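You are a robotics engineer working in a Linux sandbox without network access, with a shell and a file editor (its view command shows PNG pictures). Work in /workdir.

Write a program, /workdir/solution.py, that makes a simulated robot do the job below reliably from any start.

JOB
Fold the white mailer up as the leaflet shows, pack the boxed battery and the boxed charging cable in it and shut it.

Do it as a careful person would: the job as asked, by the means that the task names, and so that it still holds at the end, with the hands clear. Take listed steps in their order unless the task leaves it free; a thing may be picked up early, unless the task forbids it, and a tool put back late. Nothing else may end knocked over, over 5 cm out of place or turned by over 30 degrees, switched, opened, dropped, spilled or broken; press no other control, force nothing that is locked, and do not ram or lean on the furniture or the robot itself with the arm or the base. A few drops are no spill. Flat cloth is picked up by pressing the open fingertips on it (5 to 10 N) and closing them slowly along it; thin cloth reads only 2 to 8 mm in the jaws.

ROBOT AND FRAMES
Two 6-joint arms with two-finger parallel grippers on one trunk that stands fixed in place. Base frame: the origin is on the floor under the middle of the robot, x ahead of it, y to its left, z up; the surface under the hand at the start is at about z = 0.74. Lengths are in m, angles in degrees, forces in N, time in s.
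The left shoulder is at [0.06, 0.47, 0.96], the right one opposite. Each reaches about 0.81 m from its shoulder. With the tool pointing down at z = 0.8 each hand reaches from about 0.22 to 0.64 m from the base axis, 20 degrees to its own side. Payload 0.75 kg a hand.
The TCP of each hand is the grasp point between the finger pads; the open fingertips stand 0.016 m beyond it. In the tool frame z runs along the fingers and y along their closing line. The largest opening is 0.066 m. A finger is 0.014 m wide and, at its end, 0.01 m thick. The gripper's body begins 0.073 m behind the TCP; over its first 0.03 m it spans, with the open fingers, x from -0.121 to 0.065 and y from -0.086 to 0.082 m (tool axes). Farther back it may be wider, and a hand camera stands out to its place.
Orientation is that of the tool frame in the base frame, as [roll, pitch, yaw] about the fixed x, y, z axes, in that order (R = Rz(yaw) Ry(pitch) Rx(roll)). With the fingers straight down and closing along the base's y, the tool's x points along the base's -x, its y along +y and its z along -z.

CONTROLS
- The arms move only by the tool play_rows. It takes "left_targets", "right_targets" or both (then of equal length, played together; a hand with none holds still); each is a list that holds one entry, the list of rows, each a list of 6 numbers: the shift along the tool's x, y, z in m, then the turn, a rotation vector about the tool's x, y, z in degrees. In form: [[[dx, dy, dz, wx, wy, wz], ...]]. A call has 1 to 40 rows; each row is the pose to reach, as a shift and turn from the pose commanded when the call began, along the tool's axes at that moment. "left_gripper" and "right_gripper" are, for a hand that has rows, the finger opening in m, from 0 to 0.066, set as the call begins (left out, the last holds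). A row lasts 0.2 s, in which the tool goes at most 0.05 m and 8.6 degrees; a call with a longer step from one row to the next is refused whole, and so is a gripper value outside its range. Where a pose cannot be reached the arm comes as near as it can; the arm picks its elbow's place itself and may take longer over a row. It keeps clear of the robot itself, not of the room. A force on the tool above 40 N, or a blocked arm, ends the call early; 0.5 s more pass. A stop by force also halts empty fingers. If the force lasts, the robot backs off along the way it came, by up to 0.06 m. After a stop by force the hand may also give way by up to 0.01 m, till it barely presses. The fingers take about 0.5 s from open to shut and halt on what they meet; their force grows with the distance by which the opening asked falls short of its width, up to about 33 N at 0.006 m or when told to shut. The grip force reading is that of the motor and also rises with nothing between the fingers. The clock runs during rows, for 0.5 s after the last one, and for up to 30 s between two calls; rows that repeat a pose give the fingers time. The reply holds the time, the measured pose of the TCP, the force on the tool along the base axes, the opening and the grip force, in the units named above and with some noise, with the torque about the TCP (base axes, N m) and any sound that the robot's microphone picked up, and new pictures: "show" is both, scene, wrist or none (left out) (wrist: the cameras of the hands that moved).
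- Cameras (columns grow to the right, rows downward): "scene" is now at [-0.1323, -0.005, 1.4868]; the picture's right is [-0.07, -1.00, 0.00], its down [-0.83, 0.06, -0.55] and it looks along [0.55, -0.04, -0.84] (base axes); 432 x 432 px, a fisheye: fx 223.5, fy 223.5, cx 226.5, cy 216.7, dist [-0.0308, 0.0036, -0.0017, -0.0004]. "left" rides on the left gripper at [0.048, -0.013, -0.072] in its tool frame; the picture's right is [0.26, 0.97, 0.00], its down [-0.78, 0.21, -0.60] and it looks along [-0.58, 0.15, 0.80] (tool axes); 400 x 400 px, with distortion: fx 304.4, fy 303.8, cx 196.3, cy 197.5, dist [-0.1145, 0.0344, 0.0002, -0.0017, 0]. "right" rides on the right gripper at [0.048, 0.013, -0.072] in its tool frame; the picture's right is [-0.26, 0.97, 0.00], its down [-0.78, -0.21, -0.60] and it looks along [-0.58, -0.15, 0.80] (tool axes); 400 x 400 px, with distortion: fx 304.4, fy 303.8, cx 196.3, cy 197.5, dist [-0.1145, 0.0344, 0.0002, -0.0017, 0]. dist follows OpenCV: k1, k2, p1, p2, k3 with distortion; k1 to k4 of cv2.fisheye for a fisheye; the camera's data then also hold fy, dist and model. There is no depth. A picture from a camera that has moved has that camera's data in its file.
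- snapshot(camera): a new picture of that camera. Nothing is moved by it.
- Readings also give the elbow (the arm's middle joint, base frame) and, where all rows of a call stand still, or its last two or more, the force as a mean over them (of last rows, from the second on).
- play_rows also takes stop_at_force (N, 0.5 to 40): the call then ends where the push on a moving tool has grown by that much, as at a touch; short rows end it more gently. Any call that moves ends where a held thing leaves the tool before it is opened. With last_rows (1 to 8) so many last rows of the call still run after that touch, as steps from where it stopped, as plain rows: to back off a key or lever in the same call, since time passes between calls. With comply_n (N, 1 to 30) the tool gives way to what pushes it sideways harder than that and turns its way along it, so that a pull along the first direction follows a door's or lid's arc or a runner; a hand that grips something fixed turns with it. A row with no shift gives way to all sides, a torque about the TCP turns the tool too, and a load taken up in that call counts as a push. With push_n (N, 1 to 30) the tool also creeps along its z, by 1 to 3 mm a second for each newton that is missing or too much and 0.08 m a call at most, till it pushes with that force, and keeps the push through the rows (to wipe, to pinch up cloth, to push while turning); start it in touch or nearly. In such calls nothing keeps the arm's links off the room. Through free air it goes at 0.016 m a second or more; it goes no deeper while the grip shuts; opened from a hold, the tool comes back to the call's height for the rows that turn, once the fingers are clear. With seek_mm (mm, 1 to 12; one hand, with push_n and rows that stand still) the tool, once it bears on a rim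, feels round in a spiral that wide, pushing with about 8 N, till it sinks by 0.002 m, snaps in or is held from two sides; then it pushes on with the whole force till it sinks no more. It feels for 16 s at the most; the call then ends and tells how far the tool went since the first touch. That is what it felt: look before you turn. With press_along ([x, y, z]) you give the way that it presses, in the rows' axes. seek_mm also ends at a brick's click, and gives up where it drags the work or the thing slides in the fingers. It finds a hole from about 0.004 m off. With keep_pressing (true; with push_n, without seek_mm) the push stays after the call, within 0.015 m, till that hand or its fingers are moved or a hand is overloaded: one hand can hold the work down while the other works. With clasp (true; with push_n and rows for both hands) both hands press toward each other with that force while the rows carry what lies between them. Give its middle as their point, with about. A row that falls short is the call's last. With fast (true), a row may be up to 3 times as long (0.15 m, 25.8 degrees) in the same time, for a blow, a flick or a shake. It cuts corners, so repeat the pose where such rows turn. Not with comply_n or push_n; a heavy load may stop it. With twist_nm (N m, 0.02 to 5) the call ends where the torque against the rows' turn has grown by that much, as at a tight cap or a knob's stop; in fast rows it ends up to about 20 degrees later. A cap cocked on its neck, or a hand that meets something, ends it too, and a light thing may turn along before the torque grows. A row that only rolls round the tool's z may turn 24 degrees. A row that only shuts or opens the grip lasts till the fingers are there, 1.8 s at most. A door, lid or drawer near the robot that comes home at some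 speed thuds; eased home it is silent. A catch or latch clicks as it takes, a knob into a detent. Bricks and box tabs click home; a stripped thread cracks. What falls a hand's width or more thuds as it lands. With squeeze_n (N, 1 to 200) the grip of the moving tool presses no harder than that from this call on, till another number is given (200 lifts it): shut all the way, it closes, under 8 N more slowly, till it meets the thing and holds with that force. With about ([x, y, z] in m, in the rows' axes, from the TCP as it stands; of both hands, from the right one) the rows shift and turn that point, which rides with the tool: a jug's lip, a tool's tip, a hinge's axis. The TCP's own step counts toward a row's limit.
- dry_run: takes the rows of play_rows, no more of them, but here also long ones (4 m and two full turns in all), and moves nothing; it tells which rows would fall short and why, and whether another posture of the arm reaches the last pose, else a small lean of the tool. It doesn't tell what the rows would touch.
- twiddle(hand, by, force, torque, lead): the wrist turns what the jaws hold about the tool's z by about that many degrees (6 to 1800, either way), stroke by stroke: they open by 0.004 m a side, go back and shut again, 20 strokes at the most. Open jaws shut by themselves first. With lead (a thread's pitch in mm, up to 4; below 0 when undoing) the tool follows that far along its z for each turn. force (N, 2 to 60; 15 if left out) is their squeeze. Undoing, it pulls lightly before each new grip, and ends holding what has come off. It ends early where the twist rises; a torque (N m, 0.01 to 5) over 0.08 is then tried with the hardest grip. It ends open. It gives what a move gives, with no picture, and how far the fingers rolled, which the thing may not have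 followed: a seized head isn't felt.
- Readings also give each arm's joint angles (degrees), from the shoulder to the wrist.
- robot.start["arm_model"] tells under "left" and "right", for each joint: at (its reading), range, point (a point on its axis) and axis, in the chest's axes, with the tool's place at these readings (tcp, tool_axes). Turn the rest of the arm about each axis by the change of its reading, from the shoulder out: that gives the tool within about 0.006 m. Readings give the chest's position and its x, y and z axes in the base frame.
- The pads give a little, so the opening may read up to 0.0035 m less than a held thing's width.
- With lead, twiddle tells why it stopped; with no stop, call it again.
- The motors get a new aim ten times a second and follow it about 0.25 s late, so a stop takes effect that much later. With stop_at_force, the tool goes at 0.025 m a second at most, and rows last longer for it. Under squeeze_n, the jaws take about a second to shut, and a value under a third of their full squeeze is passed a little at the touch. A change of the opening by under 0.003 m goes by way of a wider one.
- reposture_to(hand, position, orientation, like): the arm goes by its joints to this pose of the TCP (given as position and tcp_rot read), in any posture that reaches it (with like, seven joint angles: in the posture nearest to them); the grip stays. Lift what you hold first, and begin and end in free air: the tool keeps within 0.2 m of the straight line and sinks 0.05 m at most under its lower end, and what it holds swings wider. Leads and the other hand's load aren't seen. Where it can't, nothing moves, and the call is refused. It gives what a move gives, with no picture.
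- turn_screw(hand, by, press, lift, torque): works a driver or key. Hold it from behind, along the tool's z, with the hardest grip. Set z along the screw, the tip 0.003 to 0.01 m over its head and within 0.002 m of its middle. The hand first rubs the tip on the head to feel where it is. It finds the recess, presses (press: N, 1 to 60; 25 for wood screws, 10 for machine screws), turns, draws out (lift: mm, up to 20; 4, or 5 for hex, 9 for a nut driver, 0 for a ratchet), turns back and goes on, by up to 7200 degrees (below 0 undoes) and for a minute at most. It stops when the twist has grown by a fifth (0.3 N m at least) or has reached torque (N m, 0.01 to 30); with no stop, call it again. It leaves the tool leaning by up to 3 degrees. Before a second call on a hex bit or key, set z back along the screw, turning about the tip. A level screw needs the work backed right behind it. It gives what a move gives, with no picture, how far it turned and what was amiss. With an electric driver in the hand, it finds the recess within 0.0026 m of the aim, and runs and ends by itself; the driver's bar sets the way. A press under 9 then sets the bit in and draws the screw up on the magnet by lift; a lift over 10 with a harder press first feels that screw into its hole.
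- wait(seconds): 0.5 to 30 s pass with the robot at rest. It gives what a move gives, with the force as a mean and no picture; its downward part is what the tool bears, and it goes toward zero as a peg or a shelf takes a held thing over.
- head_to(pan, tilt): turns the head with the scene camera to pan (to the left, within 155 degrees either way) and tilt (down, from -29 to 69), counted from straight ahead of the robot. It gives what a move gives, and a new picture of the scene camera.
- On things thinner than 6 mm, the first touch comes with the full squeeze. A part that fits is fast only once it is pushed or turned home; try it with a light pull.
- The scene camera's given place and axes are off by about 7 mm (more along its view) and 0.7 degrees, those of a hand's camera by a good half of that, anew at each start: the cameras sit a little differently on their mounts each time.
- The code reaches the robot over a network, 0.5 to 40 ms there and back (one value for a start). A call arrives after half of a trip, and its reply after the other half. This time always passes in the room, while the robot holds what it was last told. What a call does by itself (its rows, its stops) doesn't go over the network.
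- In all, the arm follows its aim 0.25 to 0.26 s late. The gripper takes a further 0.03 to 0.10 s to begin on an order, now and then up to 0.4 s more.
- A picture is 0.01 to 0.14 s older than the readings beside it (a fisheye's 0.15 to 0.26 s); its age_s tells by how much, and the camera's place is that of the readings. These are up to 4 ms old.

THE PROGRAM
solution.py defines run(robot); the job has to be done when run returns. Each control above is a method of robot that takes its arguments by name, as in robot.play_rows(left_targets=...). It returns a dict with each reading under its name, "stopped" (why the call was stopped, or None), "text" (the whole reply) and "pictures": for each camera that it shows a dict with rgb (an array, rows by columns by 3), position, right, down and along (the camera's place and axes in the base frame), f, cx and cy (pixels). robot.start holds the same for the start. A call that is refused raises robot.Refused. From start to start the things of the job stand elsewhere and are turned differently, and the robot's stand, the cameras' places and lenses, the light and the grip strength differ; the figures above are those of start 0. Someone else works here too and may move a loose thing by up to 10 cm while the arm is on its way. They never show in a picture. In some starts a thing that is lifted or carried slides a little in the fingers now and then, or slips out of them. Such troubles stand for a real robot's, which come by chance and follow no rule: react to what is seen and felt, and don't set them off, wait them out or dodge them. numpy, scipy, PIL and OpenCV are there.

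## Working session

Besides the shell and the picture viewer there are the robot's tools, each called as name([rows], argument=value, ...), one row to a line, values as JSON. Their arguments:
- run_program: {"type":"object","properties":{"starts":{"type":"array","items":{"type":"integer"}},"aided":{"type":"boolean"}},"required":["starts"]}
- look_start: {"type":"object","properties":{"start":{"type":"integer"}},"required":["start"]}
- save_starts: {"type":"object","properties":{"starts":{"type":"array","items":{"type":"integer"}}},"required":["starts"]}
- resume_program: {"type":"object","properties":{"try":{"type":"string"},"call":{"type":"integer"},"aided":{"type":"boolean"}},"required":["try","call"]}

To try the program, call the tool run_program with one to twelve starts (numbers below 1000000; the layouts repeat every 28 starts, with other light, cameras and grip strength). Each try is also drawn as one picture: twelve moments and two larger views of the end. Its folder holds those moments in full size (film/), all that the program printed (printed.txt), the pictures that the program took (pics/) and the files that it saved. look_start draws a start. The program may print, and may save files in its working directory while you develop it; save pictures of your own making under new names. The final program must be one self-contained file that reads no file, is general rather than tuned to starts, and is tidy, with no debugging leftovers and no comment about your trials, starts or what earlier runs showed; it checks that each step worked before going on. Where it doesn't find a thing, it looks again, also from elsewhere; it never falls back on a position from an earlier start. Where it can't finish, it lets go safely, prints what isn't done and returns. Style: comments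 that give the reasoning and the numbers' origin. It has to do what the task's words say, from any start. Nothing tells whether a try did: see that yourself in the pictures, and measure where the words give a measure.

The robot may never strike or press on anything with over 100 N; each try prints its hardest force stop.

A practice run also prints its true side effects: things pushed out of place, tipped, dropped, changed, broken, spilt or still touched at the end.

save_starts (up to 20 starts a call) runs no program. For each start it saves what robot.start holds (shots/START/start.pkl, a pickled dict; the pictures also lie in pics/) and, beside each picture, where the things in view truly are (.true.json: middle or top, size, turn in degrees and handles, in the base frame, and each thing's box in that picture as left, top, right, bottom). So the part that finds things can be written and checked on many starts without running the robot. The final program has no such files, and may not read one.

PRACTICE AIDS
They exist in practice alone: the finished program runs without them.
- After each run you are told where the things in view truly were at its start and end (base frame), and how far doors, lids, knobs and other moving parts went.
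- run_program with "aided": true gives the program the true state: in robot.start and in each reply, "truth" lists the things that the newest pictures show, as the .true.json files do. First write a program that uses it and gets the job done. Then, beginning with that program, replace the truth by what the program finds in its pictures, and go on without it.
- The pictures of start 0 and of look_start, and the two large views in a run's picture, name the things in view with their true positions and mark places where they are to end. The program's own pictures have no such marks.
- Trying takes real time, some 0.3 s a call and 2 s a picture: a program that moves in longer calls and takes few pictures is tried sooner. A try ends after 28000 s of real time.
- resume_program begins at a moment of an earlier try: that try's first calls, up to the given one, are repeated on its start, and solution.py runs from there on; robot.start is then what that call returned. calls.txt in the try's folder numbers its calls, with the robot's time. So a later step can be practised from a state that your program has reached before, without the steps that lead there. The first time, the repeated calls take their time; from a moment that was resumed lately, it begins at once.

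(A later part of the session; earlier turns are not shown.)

```bash
cd /workdir; ls runs | tail -12; for s in 179 176 180; do echo == $s; grep "packed off\|INJECT\|TROUBLE" runs/082_start$s/out.txt | head -20; tail -5 runs/082_start$s/printed.txt; done; wc -l m/*.py
```

```text
081_start150
081_start153
081_start156
081_start159
082_start168
082_start170
082_start172
082_start174
082_start176
082_start179
082_start180
082_start185
== 179
T 357 packed off [-0.7 -2.4  0.2] [1. 1. 1.] Rbe=89 Rt=90 Ri=91 ('battery', ([49.3,  0.7, 10. ]), 0) ('cable', ([-408.8,   27.4,    9. ]), -87)
INJECT drop:cable:0.7
T 379 packed off [0.3 1.3 0.6] [ 0. -1. -1.]  ('battery', ([45.7,  2. , 10. ]), 1) ('cable', ([-65.1,  -9.2,  25. ]), 5)
T 416 packed off [-0.9 -1.6  0.5] [ 0. -1.  1.]  ('battery', ([49. , -0.4, 10. ]), 0) ('cable', ([-48. , -10.8,  11. ]), -1)
T 448 packed off [ 1.2 -4.5  0.1] [-1.  1.  1.]  ('battery', ([52. ,  1.6, 10. ]), 0) ('cable', ([-45. ,   4.2,  11. ]), -1)
TROUBLE 489 Failed('the cable could not be picked up') ['<lambda>:1930', 'pack:1892', 'pick:1790']
T 500 packed off [-1.1 -1.8  0.1] [ 0. -0. -1.]  ('battery', ([49.4, -0.6, 10. ]), 0) ('cable', ([-47.7,   2. ,  11. ]), -1)
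T 614 packed off [-0.3 -2.1  0.2] 
Trying to pack the cable: the cable could not be picked up.
== 176
INJECT drop:battery:0.8
T 345 packed off [-0.3 -0.6 -0.1] [-0. -2. -0.] Rt=89 Ri=91 ('battery', ([54.4, -7.5, 10. ]), 0) ('cable', ([-333.2,   40.1,    9. ]), -2)
T 382 packed off [-0.8  0.5 -0. ] [1. 2. 1.] Rbe=89 ('battery', ([40.6,  3.2, 10. ]), 1) ('cable', ([-333.4,   40.7,    9. ]), -2)
T 397 packed off [-0.6 -8.1 -0. ] [-0. -0.  1.]  ('battery', ([49.6,  3.9, 10. ]), 1) ('cable', ([-333.4,   40.7,    9. ]), -2)
T 431 packed off [-0.5  2.   0.8] [-1. -1.  0.]  ('battery', ([39.4,  5. , 10. ]), 2) ('cable', ([-30.6,   2.3,  11. ]), 1)
T 544 packed off [ 0.6 -0.5  0.2] 
== 180
INJECT drop:battery:0.8
T 330 packed off [ 1.  -0.1  0.2] [ 2. -1. -2.] Rt=90 Ri=90 ('battery', ([56.8, -5.4, 10. ]), 2) ('cable', ([-324. ,  180.1,    9. ]), -63)
T 363 packed off [ 0.8  0.7 -0. ] [ 1.  1. -0.] lid=-2 Rbe=89 ('battery', ([44.3,  3.6, 10. ]), 2)
T 374 packed off [ 0.8  0.6 -0.1] [-0.  1. -0.]  ('battery', ([44.3,  3.6, 10. ]), 2) ('cable', ([-324.5,  179.9,    9. ]), -63)
INJECT drop:cable:0.9
T 397 packed off [1.2 2.  0.4] [-1. -1.  0.]  ('battery', ([42.9,  4.3, 10. ]), 2) ('cable', ([-47. ,  -8.3,  11. ]), 0)
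T 430 packed off [ 1.8 -0.8 -0.2] [-1.  1.  0.]  ('battery', ([45.5,  5.4, 10. ]), 2) ('cable', ([-45.5,   1.5,  11. ]), 1)
T 441 packed off [ 1.8 -0.7 -0.3] [ 1.  1. -0.]  ('battery', ([45.5,  5.4, 10. ]), 2) ('cable', ([-45.5,   1.5,  11. ]), 1)
T 554 packed off [ 0.2 -0.4  0.5] 
   112 m/dev.py
   416 m/eye.py
   551 m/fold.py
   277 m/geo.py
   169 m/job.py
    61 m/main.py
   268 m/pack.py
   217 m/rig.py
  2071 total
```

```bash
cd /workdir; cat m/pack.py; cat m/main.py
```

```text
# ---------------------------------------------------------------- packing
# The part of the table that the hands can reach.
TABLE_GRID = np.arange(190, 700, 3.), np.arange(-620, 620, 3.)
# The corners of that part of the mailer's floor which the wings and the tuck flap leave free.
FREE_FLOOR = np.array([[-80, -47], [80, 55]])
# The hand in a box's frame: across its width, the fingertips 4.5 mm over its underside, leaning by 12 degrees so that the
# body stays clear of the open lid.
GRASP = pose([0, 0, 4.5], tilt(RIGHT, 0, -12, -90))


def grasp_room(job, h, T):
    return min(job.room(h, T, WIDEST), job.room(h, shifted(T, Z * 40), WIDEST, job.cloud()))


def grasp_at(job, h, place):
    """The best pose in which the hand can take a box that lies at this place. A skew of 10 degrees still fits the jaws."""
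    def merit(option):
        T, skew = option
        spare = min(job.rig.arm[h].spare(shifted(T, Z * z)) for z in (0, 90))
        return min(grasp_room(job, h, T), 20) + 30 * min(spare - 2, 0) - 0.2 * abs(skew) - gap(T, job.rig.arm[h].aim())[1] / 60
    options = [(mailer_pose(place + [0, 0, way + skew]) @ GRASP, skew) for way in (0, 180) for skew in (0, -10, 10)]
    return max(options, key=merit)[0]


def sight_item(job, item, ruled_out=()):
    """Finds a box with the head's camera and gives it to the hand on its side."""
    for view in job.scenes():
        score, place = item.find(view, *TABLE_GRID, ruled_out)
        say('sight', item.name, round(score, 2), place)
        if score > 0.12:
            item.place, item.hand = place, RIGHT if place[1] < job.place[1] else LEFT
            return
    raise Failed(f'the {item.name} is not to be seen')


def corners_in_mailer(job, item):
    return apply(inv(mailer_pose(job.place)) @ mailer_pose(item.place), item.corners)[:, :2]


def in_tray(job, item):
    """Whether the walls are up and the middle of the box is between them."""
    return job.folds['outer', RIGHT] > 80 and (abs(corners_in_mailer(job, item).mean(0)) < PANELS['floor'][3][1, :2]).all()


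def lies_inside(job, item):
    """Whether the box lies flat in the mailer, where it lets the lid shut."""
    if item.place is None or item.standing or not in_tray(job, item):
        return False
    corners = corners_in_mailer(job, item)
    return (corners > FREE_FLOOR[0]).all() and (corners < FREE_FLOOR[1]).all()


def hover(job, item):
    """Measures a sighted box from above with the hand's camera, until two views agree within 5 mm and degrees. Returns the
    pose in which to take it, or None."""
    h, grasp = item.hand, None
    for roll, height in ((0, 90), (0, 62), (25, 95), (-25, 95), (0, 62)):
        T = grasp_at(job, h, item.place) @ pose(R=turn(X * roll))
        T = shifted(T, Z * height if roll == 0 else -T[:3, 2] * height)
        if job.rig.arm[h].spare(T) < 0 or job.room(h, T, WIDEST, job.cloud()) < 3:
            continue
        job.travel(h, T, WIDEST)
        rise = item.measure(job.rig.view(h), item.place)
        if rise is not None:
            before, grasp = grasp, shifted(grasp_at(job, h, item.place), Z * rise)
            if lies_inside(job, item) or before is not None and max(gap(before, grasp)) < 5:
                break
    return grasp


def draw(job, item, grasp):
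    """Draws a box along with the fingertips pressed on its top: in the mailer to 6 mm inside the free floor, else toward the
    open table. One that stands on its edge is drawn crosswise, which lays it flat."""
    h, inside = item.hand, in_tray(job, item)
    if inside:
        # The card slides on the table more easily than the box does on the card, so the other hand holds the mailer.
        job.park(h)
        hold_front(job, -h, 58)
        corners, (low, high) = corners_in_mailer(job, item), FREE_FLOOR + [[6], [-6]]
        way = mailer_pose(job.place)[:3, :2] @ (np.maximum(low - corners.min(0), 0) + np.minimum(high - corners.max(0), 0))
    else:
        way = 70 * unit([job.home[0] + 50 - item.place[0], -280 * h - item.place[1], 0])
    if item.standing:
        across = mailer_pose(item.place)[:3, 0]
        way = 40 * across * np.sign(across @ way or across[1] * h)
    top = grasp[:3, 3] + Z * (item.size[0 if item.standing else 2] - GRASP[2, 3])

    def merit(T):
        return min(min(job.room(h, P, 0, job.cloud()), job.room(h, P, 0) - 20)
                   for P in (T, shifted(T, way), shifted(T, Z * 50)))
    leans = [(side, back, spin) for side in (0, 12, 28) for back in (-12, -25, 10, 22) for spin in (-90, 0, 90)]
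    T = max((pose(top + Z * tip_reach(R, Z), R) for R in (turn(Z * job.place[2]) @ tilt(h, *lean) for lean in leans)), key=merit)
    job.travel(h, shifted(T, Z * 50), 0)
    job.rig.move({h: [shifted(T, Z * 8), T]}, step=8)
    job.rig.press(h, -4 * Z)
    # Under the friction the soft arm trails its aim by up to 6 mm.
    job.rig.move({h: shifted(T, way + 6 * unit(way))}, step=4, rest=3)
    job.let_go(h, Z * 50)
    audit(job, 'packed', h)
    if inside:
        unpinch(job, -h)


def holds(job, item):
    """Whether the shut jaws read the box's width; the pads give by up to 3.5 mm."""
    return job.rig.arm[item.hand].opening == 0 and abs(job.rig.width(item.hand) - item.size[0]) < 4


def release(job, item, opening=WIDEST):
    job.rig.grip({item.hand: opening}, squeeze_n=200)
    job.let_go(item.hand, Z * 45)


def take(job, item, T, opening):
    """Grips a box, lifts it and tells whether it is held. It is carried low, so that it would not fall far if it
    slipped."""
    rig, h = job.rig, item.hand
    job.travel(h, shifted(T, Z * 60), opening)
    item.taken = T
    # The box may have been moved meanwhile. A finger that lands on it stays 11 mm too high, and shutting would then tip the
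    # box up. Going down by 4 mm at a time shows that while the finger still presses lightly.
    for z in (8, 4, 0):
        rig.move({h: shifted(T, Z * z)}, step=8)
        if rig.tip(h)[2, 3] > T[2, 3] + z + 3.5:
            break
    else:
        rig.grip({h: 0}, squeeze_n=25)
    say('width', item.name, rig.width(h))
    if holds(job, item):
        skew = wrap(np.degrees(np.arctan2(T[1, 1], T[0, 1])) - 180 - item.place[2], 180)
        item.place, item.grasp = None, pose(R=turn(Z * skew)) @ GRASP
        rig.move({h: shifted(T, Z * (28 if opening == WIDEST else 80))}, step=8)
    if not holds(job, item):
        release(job, item, opening)
    return holds(job, item)


def pick(job, item):
    """Finds a box and takes it, unless it turns out to lie in the mailer. Look-alikes are ruled out by the closer view, and
    a box that lies too near the platform or a wall, or stands on its edge, is first moved."""
    ruled_out = []
    for _ in range(7):
        job.park(*HANDS)
        sight_item(job, item, ruled_out)
        T = hover(job, item)
        if T is None:
            ruled_out, item.place = ruled_out + [item.place] if len(ruled_out) < 2 else [], None
            continue
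        if lies_inside(job, item):
            return
        h, walls = item.hand, job.cloud()[job.cloud()[:, 2] > TABLE + 5]
        openings = [wide for wide in (WIDEST, item.size[0] + 7)
                    if np.min([hand_distance(T, w, walls) for w in (wide, item.size[0])], initial=9) > 0]
        if item.standing or not openings or job.room(h, T, WIDEST) < (20 if item.place[0] < 300 else 0):
            draw(job, item, T)
        elif take(job, item, T, openings[0]):
            return
    raise Failed(f'the {item.name} could not be picked up')


def work_area(job):
    """Points that the blank passes on its way to its working place, and those of the fingers that lift the side flaps."""
    blank = np.concatenate(list(PANEL_POINTS.values()))
    fingers = [(h * x, y, 0) for h in HANDS for x in (225, 245) for y in (-25, -8, 10)]
    return np.concatenate([apply(mailer_pose(p), blank) for p in np.linspace(job.place, job.home, 5)]
                          + [apply(mailer_pose(job.home), fingers)])


def free_spot(job, item):
    """The nearest place on the box's own side with 75 mm of bare wood around it, outside the work area."""
    xs, ys = np.arange(0, 850, 4), np.arange(-550, 550, 4)
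    wood = np.uint8(card_map(job.scene(), xs, ys) < -0.3)
    own = apply(mailer_pose(item.place), item.corners[:4] * 1.35)
    cv2.fillPoly(wood, [np.int32((own[:, :2] - [xs[0], ys[0]])[:, ::-1] / 4)], 1)
    wood = cv2.morphologyEx(wood, cv2.MORPH_CLOSE, np.ones((3, 3)))
    for x, y, _ in work_area(job):
        cv2.circle(wood, (int((y - ys[0]) / 4), int((x - xs[0]) / 4)), 3, 0, -1)
    room = 4 * cv2.distanceTransform(wood, cv2.DIST_L2, 5)
    merit = np.minimum(room, 75) - 0.1 * np.hypot(xs[:, None] - item.place[0], ys - item.place[1])
    merit[~np.outer((xs > 290) & (xs < 520), -item.hand * ys > 200)] = -np.inf
    i, j = np.unravel_index(merit.argmax(), merit.shape)
    say('spot', item.name, xs[i], ys[j], room[i, j])
    return np.array([xs[i], ys[j], -90.])


def clear_way(job):
    """Sets aside any box that lies within 14 mm of the work area, so that the blank doesn't shove it along."""
    for item in job.items:
        if item.packed:
            continue
        for _ in range(4):
            job.park(*HANDS)
            sight_item(job, item)
            local = abs(apply(inv(mailer_pose(item.place)), work_area(job))[:, :2]) - item.size[:2] / 2
            if np.hypot(*np.maximum(local, 0).T).min() > 14 or in_tray(job, item):
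                break
            spot = free_spot(job, item)
            pick(job, item)
            h = item.hand
            T = grasp_at(job, h, spot)
            job.travel(h, shifted(T, Z * 28))
            job.rig.move({h: T}, step=8)
            release(job, item)
            item.place = spot
        else:
            raise Failed(f'the {item.name} stays in the way')


def put_in(job, item):
    """Lays the held box crosswise in the mailer. The hand has room only within 27 mm of the middle, so the first box is
    then pushed to its end. The second goes beside it or, if that leaves no room, on top: both together are 34 mm high."""
    rig, h = job.rig, item.hand
    others = [corners_in_mailer(job, other)[:, 0] for other in job.items if other.packed]
    x, item.level = h * 20, 0
    if others:
        end = np.sign(others[0].mean())
        x = -27 * end
        if (end * others[0]).min() < 2 or abs(others[0].mean()) < 38:
            x, item.level = np.clip(others[0].mean(), -24, 24), job.items[0].size[2]
    floor = CARD + item.level
    T, beside = shifted(item.grasp, [x, 2.5, floor]), shifted(item.grasp, [h * 190, -18, 0])
    job.travel(h, job.world(shifted(beside, Z * 30)))
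    if not holds(job, item):
        return release(job, item)
    # 82 mm clears the 58 mm wall.
    job.move({h: [shifted(beside, Z * 82), shifted(T, [0, -6, 82 - floor])]}, step=20)
    slip = item.slip(rig.view(h), rig.tip(h) @ inv(item.grasp)) if holds(job, item) else None
    # A box that hangs askew is set down beside the mailer to be taken anew; a small slip is made up for.
    if slip is None or abs(slip[1]) > 15 or abs(slip[3]) > 20:
        job.move({h: [shifted(beside, Z * z) for z in ((82, 22, 4) if holds(job, item) else (82,))]}, step=15)
        return release(job, item)
    T = pose([x, 2.5 - slip[1], floor + max(0, -slip[2])], turn(Z * -slip[5])) @ item.grasp
    job.move({h: [shifted(T, Z * 60), shifted(T, Z * 8), T]}, step=7)
    rig.grip({h: item.size[0] + 7}, squeeze_n=200)
    job.move({h: shifted(T, [0, -3, 26])}, step=7)
    if not others:
        # The shut fingers go down beside the box and push it till it is 46 mm from the middle.
        rig.grip({h: 0})
        job.move({h: [shifted(T, [-h * 46, -3, 26]), shifted(T, [-h * 46, 0, 2]), shifted(T, [-h * 8, 0, 2]),
                      shifted(T, [-h * 13, 0, 4])]}, step=6)
    job.move({h: shifted(T, [0, -10, 95])})


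def seen_inside(job, item):
    """Looks for the box in the mailer; once it has been carried, with the other hand's camera too."""
    for h in (item.hand, -item.hand):
        job.park(-h)
        if item.measure(job.look(h), job.place) is not None:
            return lies_inside(job, item)
        if item.taken is None:
            break
    item.place = None
    return False


def pack(job, item):
    """Takes the box and puts it in until it is seen inside. One that was lost on the way is looked for again."""
    for _ in range(6):
        if not seen_inside(job, item):
            pick(job, item)
        if lies_inside(job, item):
            item.packed = True
            audit(job, 'packed', item.hand)
            return
        put_in(job, item)
    raise Failed(f'the {item.name} did not get into the mailer')


# ---------------------------------------------------------------- the whole job
def withdraw(job):
    """Lets go of whatever the hands hold, a box where it was taken, and takes them out of the way."""
    rig = job.rig
    for h in HANDS:
        try:
            rig.resync(h)
            for item in job.items:
                if item.hand == h and item.place is None and item.taken is not None and holds(job, item):
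                    job.travel(h, shifted(item.taken, Z * 28))
                    rig.move({h: item.taken}, step=8)
                    release(job, item)
            if rig.arm[h].opening == 0 and rig.width(h) > 0.4:
                rig.grip({h: min(rig.width(h) + 20, WIDEST)}, squeeze_n=200)
            T = rig.arm[h].aim()
            if gap(T, PARK[h])[0] > 50:
                rig.move({h: shifted(T, -T[:3, 2] * 45)}, step=8)
        except Failed as trouble:
            print(f'Letting go with the {NAME[h]} hand: {trouble}')
    for h in HANDS:
        try:
            job.park(h)
        except Failed as trouble:
            print(f'Parking the {NAME[h]} hand: {trouble}')


STEPS = [('find the mailer', set_up), ('lay it straight', square_up), ('raise the front wall', raise_front),
         ('raise the back wall', raise_back),
         ('lock the left side', lambda job: fold_side(job, LEFT)), ('lock the right side', lambda job: fold_side(job, RIGHT)),
         ('pack the battery', lambda job: pack(job, job.items[0])), ('pack the cable', lambda job: pack(job, job.items[1])),
         ('fold the right wing', lambda job: fold_wing(job, RIGHT)), ('fold the left wing', lambda job: fold_wing(job, LEFT)),
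         ('bend the tuck flap', bend_tuck), ('shut the lid', shut_lid), ('take the hands away', lambda job: job.park(*HANDS))]


def carry_out(job, title, step):
    """Up to three attempts at a step. Each step begins with a look, so it goes on from whatever state the last one left."""
    for attempt in range(3):
        try:
            if job.home is not None:
                if attempt and job.folds['outer', RIGHT] < 80:
                    clear_way(job)
                bring_home(job)
            step(job)
            return True
        # A picture with nothing usable in it, such as one that a hand fills, makes the fits raise a ValueError.
        except (Failed, ValueError) as trouble:
            print(f'Trying to {title}: {trouble}.')
            note_trouble(job, trouble)
            withdraw(job)
    return False


def run(robot):
    job = Job(robot)
    for done, (title, step) in enumerate(STEPS):
        if not carry_out(job, title, step):
            print('Not done: ' + ', '.join(title for title, _ in STEPS[done:]) + '.')
            return
    print('The mailer is folded, packed and shut.')
```

```bash
cd /workdir; ls runs/082_start176; grep -n "^T \|TROUBLE\|INJECT" runs/082_start176/out.txt | cut -c1-260 | tail -60
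```

```text
calls.txt
ck_1.pkl
ck_1.txt
ck_10.pkl
ck_10.txt
ck_100.pkl
ck_100.txt
ck_11.pkl
ck_11.txt
ck_12.pkl
ck_12.txt
ck_2.pkl
ck_2.txt
ck_3.pkl
ck_3.txt
ck_4.pkl
ck_4.txt
ck_5.pkl
ck_5.txt
ck_6.pkl
ck_6.txt
ck_7.pkl
ck_7.txt
ck_8.pkl
ck_8.txt
ck_9.pkl
ck_9.txt
film
film.png
log.pkl
looks.pkl
out.txt
pics
printed.txt
solution.py
8:T 21 set up, home [350.   0. -90.] scene error [-17.8  -2.1  -0. ] off [0.  0.  0.6] 
20:T 57 dragged off [ 0.5 -0.9  0.7] 
25:T 70 dragged off [ 0.8 -0.4  0.5] 
33:T 92 pass1 front sink 1.2 off [-0.6  0.2  0.4] [ 1. -7. -1.] front=36
34:T 98 front peak off [-0.5 -0.1  0.4] [ 2. -4.  1.] front=148 Lfe=-26 Rfe=-26
37:T 115 pass1 ('back ear', -1) sink 1.2 off [-0.4  0.3  0. ] [-7.  2.  2.] front=87 Lbe=37 Rfe=-11
42:T 142 pinch w1.0 off [-0.3  0.3  0.6] [-1. -1. -1.] Lbe=61
43:T 147 back peak off [-5.9  0.6  2. ] [-1. -2. -1.] tilt 1 Lfe=-11 Lbe=-73 Rbe=-20 Ro=-4 Ri=2
46:T 164 pinch w1.7 off [-1.2 -0.4 -0.2] [ 1.  0. -0.] front=90 back=84 lid=-2 Rbe=-8 Ro=0
48:T 177 peak ('back ear', -1) off [-1.2 -0.4  0.3] [-1. -1. -1.] Lbe=146
49:T 185 peak ('front ear', -1) off [-0.9 -0.9  0.2] [-1.  1. -2.] back=79 Lfe=149 Lbe=85
50:T 193 pass1 ('inner', -1) sink 1.1 off [-1.  -1.3  0. ] [-5.  2.  1.] Lt=14 Li=22 Ri=1
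51:T 199 side peak off [-0.3 -1.7 -0.1] [-1.  1. -0.] Lfe=90 Lo=90 Lt=20 Li=32
53:T 216 stroke off [-1.8  1.1  0.7] [ 5. -5. -3.] back=86 Lw=1 Lt=101 Li=16
54:T 223 astride off [-0.1 -0.2  0.3] [0. 1. 3.] Li=33
55:T 227 shut w5.8 off [-0.8  1.1  0.3] [-1.  0.  3.] Lt=71 Li=109
60:T 248 pinch w1.7 off [-1.6  0.6  0.2] [ 1. -3. -0.] Lt=89
62:T 262 peak ('back ear', 1) off [-0.4  0.5  0.4] [ 1. -0. -3.] Lbe=89 Li=91 Rbe=150
63:T 270 peak ('front ear', 1) off [-0.3  0.5  0.4] [ 3.  0. -4.] Rfe=150 Rbe=87
64:T 278 pass1 ('inner', 1) sink 1.4 off [-0.7  0.5  0.4] [8. 1. 1.] Rt=14 Ri=22
65:T 284 side peak off [0.4 1.5 0.7] [ 2.  0. -2.] Rfe=90 Ro=90 Rt=23 Ri=32
67:T 298 stroke off [-0.5 -0.9  0.1] [-5. -6. -4.] Rt=101 Ri=18
68:T 305 astride off [0.8 0.5 0.5] [1. 2. 3.] Ri=32
69:T 309 shut w5.7 off [0.7 0.1 0.2] [2. 1. 2.] Rt=72 Ri=108
80:INJECT drop:battery:0.8
81:T 345 packed off [-0.3 -0.6 -0.1] [-0. -2. -0.] Rt=89 Ri=91 ('battery', ([54.4, -7.5, 10. ]), 0) ('cable', ([-333.2,   40.1,    9. ]), -2)
101:T 370 pinch w1.3 off [-3.  -2.4  0.2] [ 0. -1.  0.] 
103:T 382 packed off [-0.8  0.5 -0. ] [1. 2. 1.] Rbe=89 ('battery', ([40.6,  3.2, 10. ]), 1) ('cable', ([-333.4,   40.7,    9. ]), -2)
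116:T 397 packed off [-0.6 -8.1 -0. ] [-0. -0.  1.]  ('battery', ([49.6,  3.9, 10. ]), 1) ('cable', ([-333.4,   40.7,    9. ]), -2)
135:T 431 packed off [-0.5  2.   0.8] [-1. -1.  0.]  ('battery', ([39.4,  5. , 10. ]), 2) ('cable', ([-30.6,   2.3,  11. ]), 1)
138:T 440 pinch w1.1 off [-0.5  2.1  0.7] [ 1. -2.  2.] 
139:T 449 peak ('wing', 1) off [ 3.9  7.2 -0.2] [ 2.  1. -2.] Rw=152
143:T 470 pinch w1.1 off [-0.2 -0.7  0. ] [-1. -1.  0.] lid=-4 tuck=2 Rw=89
144:T 479 peak ('wing', -1) off [-1.6 -0.8  0. ] [-1.  1. -3.] Lw=162
148:T 502 pinch w0.7 off [ 0.1  0.2 -0.4] [-3. -2. -7.] Lw=95
149:T 508 tuck peak w0.7 off [-1.6 -0.  -0.6] [-1. -1. -0.] tilt 1 tuck=102
154:T 528 lid 66 off [-4.8 -0.3 -0.7] [-1. -0.  6.] lid=62 tuck=120
155:T 533 pressed off [-0.5 -1.3 -0.1] [ 1. -6. -2.] front=84 lid=95 tuck=84
158:T 544 packed off [ 0.6 -0.5  0.2] 
```

```bash
cd /workdir; grep -h "pressed" runs/078_start*/out.txt runs/081_start*/out.txt runs/082_start*/out.txt | cut -c1-140; cat tmp/endm.py; sed -n 136,160p runs/082_start176/out.txt | cut -c1-220
```

```text
A 390 pressed
A 359 pressed
A 356 pressed
A 389 pressed
A 387 pressed
A 386 pressed
A 386 pressed
A 362 pressed
A 369 pressed
A 403 pressed
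A 359 pressed
A 388 pressed
T 494 pressed off [ 5.4 -2.3 -1.7] [ 1. -2. -1.] lid=91 tuck=27
T 589 pressed off [ 4.6 -1.4 -1. ] [ 2. -3. -7.] lid=96 tuck=84
T 490 pressed off [-0.3 -2.4 -1.1] [ 1. -2. -2.] lid=93 tuck=86
T 477 pressed off [-0.8 -1.6 -0.2] [-0. -1. -1.] lid=94 tuck=85
T 505 pressed off [ 0.3 -2.3 -0.4] [ 1. -1.  0.] lid=94 tuck=85
T 496 pressed off [ 1.9 -0.2 -1.3] [ 0. -1. -1.] lid=94 tuck=85
T 458 pressed off [ 2.1 -1.8 -0.4] [ 0. -2. -2.] lid=95 tuck=84
T 501 pressed off [ 5.4 -1.6 -2.3] [ 2. -2. -5.] lid=96 tuck=83
T 501 pressed off [ 0.4 -3.3 -0.2] [ 2. -2. -3.] lid=95 tuck=84
T 535 pressed off [ 0.9 -3.  -1. ] [ 1. -1. -2.] lid=94 tuck=85
T 547 pressed off [-0.6 -1.9 -1.4] [ 0. -1. -1.] lid=93 tuck=87
T 491 pressed off [-0.2 -0.4 -0.7] [-1. -1. -0.] lid=94 tuck=86
T 520 pressed off [-0.7 -2.3 -1.7] [-0. -2. -0.] lid=93 tuck=86
T 533 pressed off [-0.5 -1.3 -0.1] [ 1. -6. -2.] front=84 lid=95 tuck=84
T 603 pressed off [ 0.8 -3.4 -0.6] [ 1. -2. -3.] lid=94 tuck=85
T 543 pressed off [ 0.2 -0.4  0.4] [ 0. -1. -1.] lid=93 tuck=86
T 516 pressed off [-0.3 -1.1 -0.7] [ 0. -2. -1.] tilt 1 lid=94 tuck=85
import sys,glob,os
from PIL import Image,ImageDraw
ds=sorted(glob.glob(f'/workdir/runs/{sys.argv[1]}*'))
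W=Image.new('RGB',(4*330,((len(ds)+3)//4)*330))
for i,d in enumerate(ds):
    ps=sorted(glob.glob(d+'/pics/*_right.png')); im=Image.open(ps[-1]).convert('RGB').resize((330,330),Image.LANCZOS)
    ImageDraw.Draw(im).text((4,4),os.path.basename(d),fill=(255,0,0)); W.paste(im,(i%4*330,i//4*330))
W.save('/workdir/tmp/a.png')
== 8 fold the right wing call 431 t 916.1 real 1597
L 434 share 0.73 n 87 doubt 0.8 moved [-0.5  2.   0.8] err [ 0.3 -1.9 -0.7] lid=-3/0 Rw=0/0
T 440 pinch w1.1 off [-0.5  2.1  0.7] [ 1. -2.  2.] 
T 449 peak ('wing', 1) off [ 3.9  7.2 -0.2] [ 2.  1. -2.] Rw=152
L 459 share 0.73 n 88 doubt 0.6 moved [4.1 6.7 0.1] err [ 0.3 -1.4 -0.1] Rw=89/92
== 9 fold the left wing call 459 t 967.1 real 1674
L 464 share 0.88 n 121 doubt 0.6 moved [-0.2  1.5  0.1] err [0.1 0.7 0. ] Lw=1/3 Rw=89/92
T 470 pinch w1.1 off [-0.2 -0.7  0. ] [-1. -1.  0.] lid=-4 tuck=2 Rw=89
T 479 peak ('wing', -1) off [-1.6 -0.8  0. ] [-1.  1. -3.] Lw=162
L 489 share 0.87 n 122 doubt 0.6 moved [-1.9 -1.  -0.1] err [ 0.5  0.6 -0.1] lid=-4/0 Lw=95/93 Rw=89/92
== 10 bend the tuck flap call 489 t 1024.0 real 1750
L 496 share 0.89 n 126 doubt 0.6 moved [-1.2 -0.2  0.3] err [-0.2 -0.3  0.4] front=90/85 lid=-3/0 Rw=89/92
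T 502 pinch w0.7 off [ 0.1  0.2 -0.4] [-3. -2. -7.] Lw=95
T 508 tuck peak w0.7 off [-1.6 -0.  -0.6] [-1. -1. -0.] tilt 1 tuck=102
== 11 shut the lid call 512 t 1068.9 real 1805
L 516 share 0.88 n 147 doubt 0.5 moved [-0.1 -1.6 -0.7] err [0.  0.1 0.2] front=90/86 lid=-4/0 tuck=59/57 Rw=89/92
L 522 share 0.83 n 133 doubt 0.6 moved [-0.5 -0.1  0.2] err [-0.3  0.4  0.2] front=90/85 lid=-3/0 Lw=95/91 Rw=89/92
HANDS 525 17
T 528 lid 66 off [-4.8 -0.3 -0.7] [-1. -0.  6.] lid=62 tuck=120
T 533 pressed off [-0.5 -1.3 -0.1] [ 1. -6. -2.] front=84 lid=95 tuck=84
L 539 share 0.90 n 90 doubt 1.2 moved [ 0.7 -0.8 -0.3] err [-0.3  0.5 -0.2] lid=95/94 tuck=84/86 Lw=95/91 Rw=89/92
== 12 take the hands away call 541 t 1117.1 real 1867
T 544 packed off [ 0.6 -0.5  0.2] 
== END call 544 t 1125.7 real 1873
```

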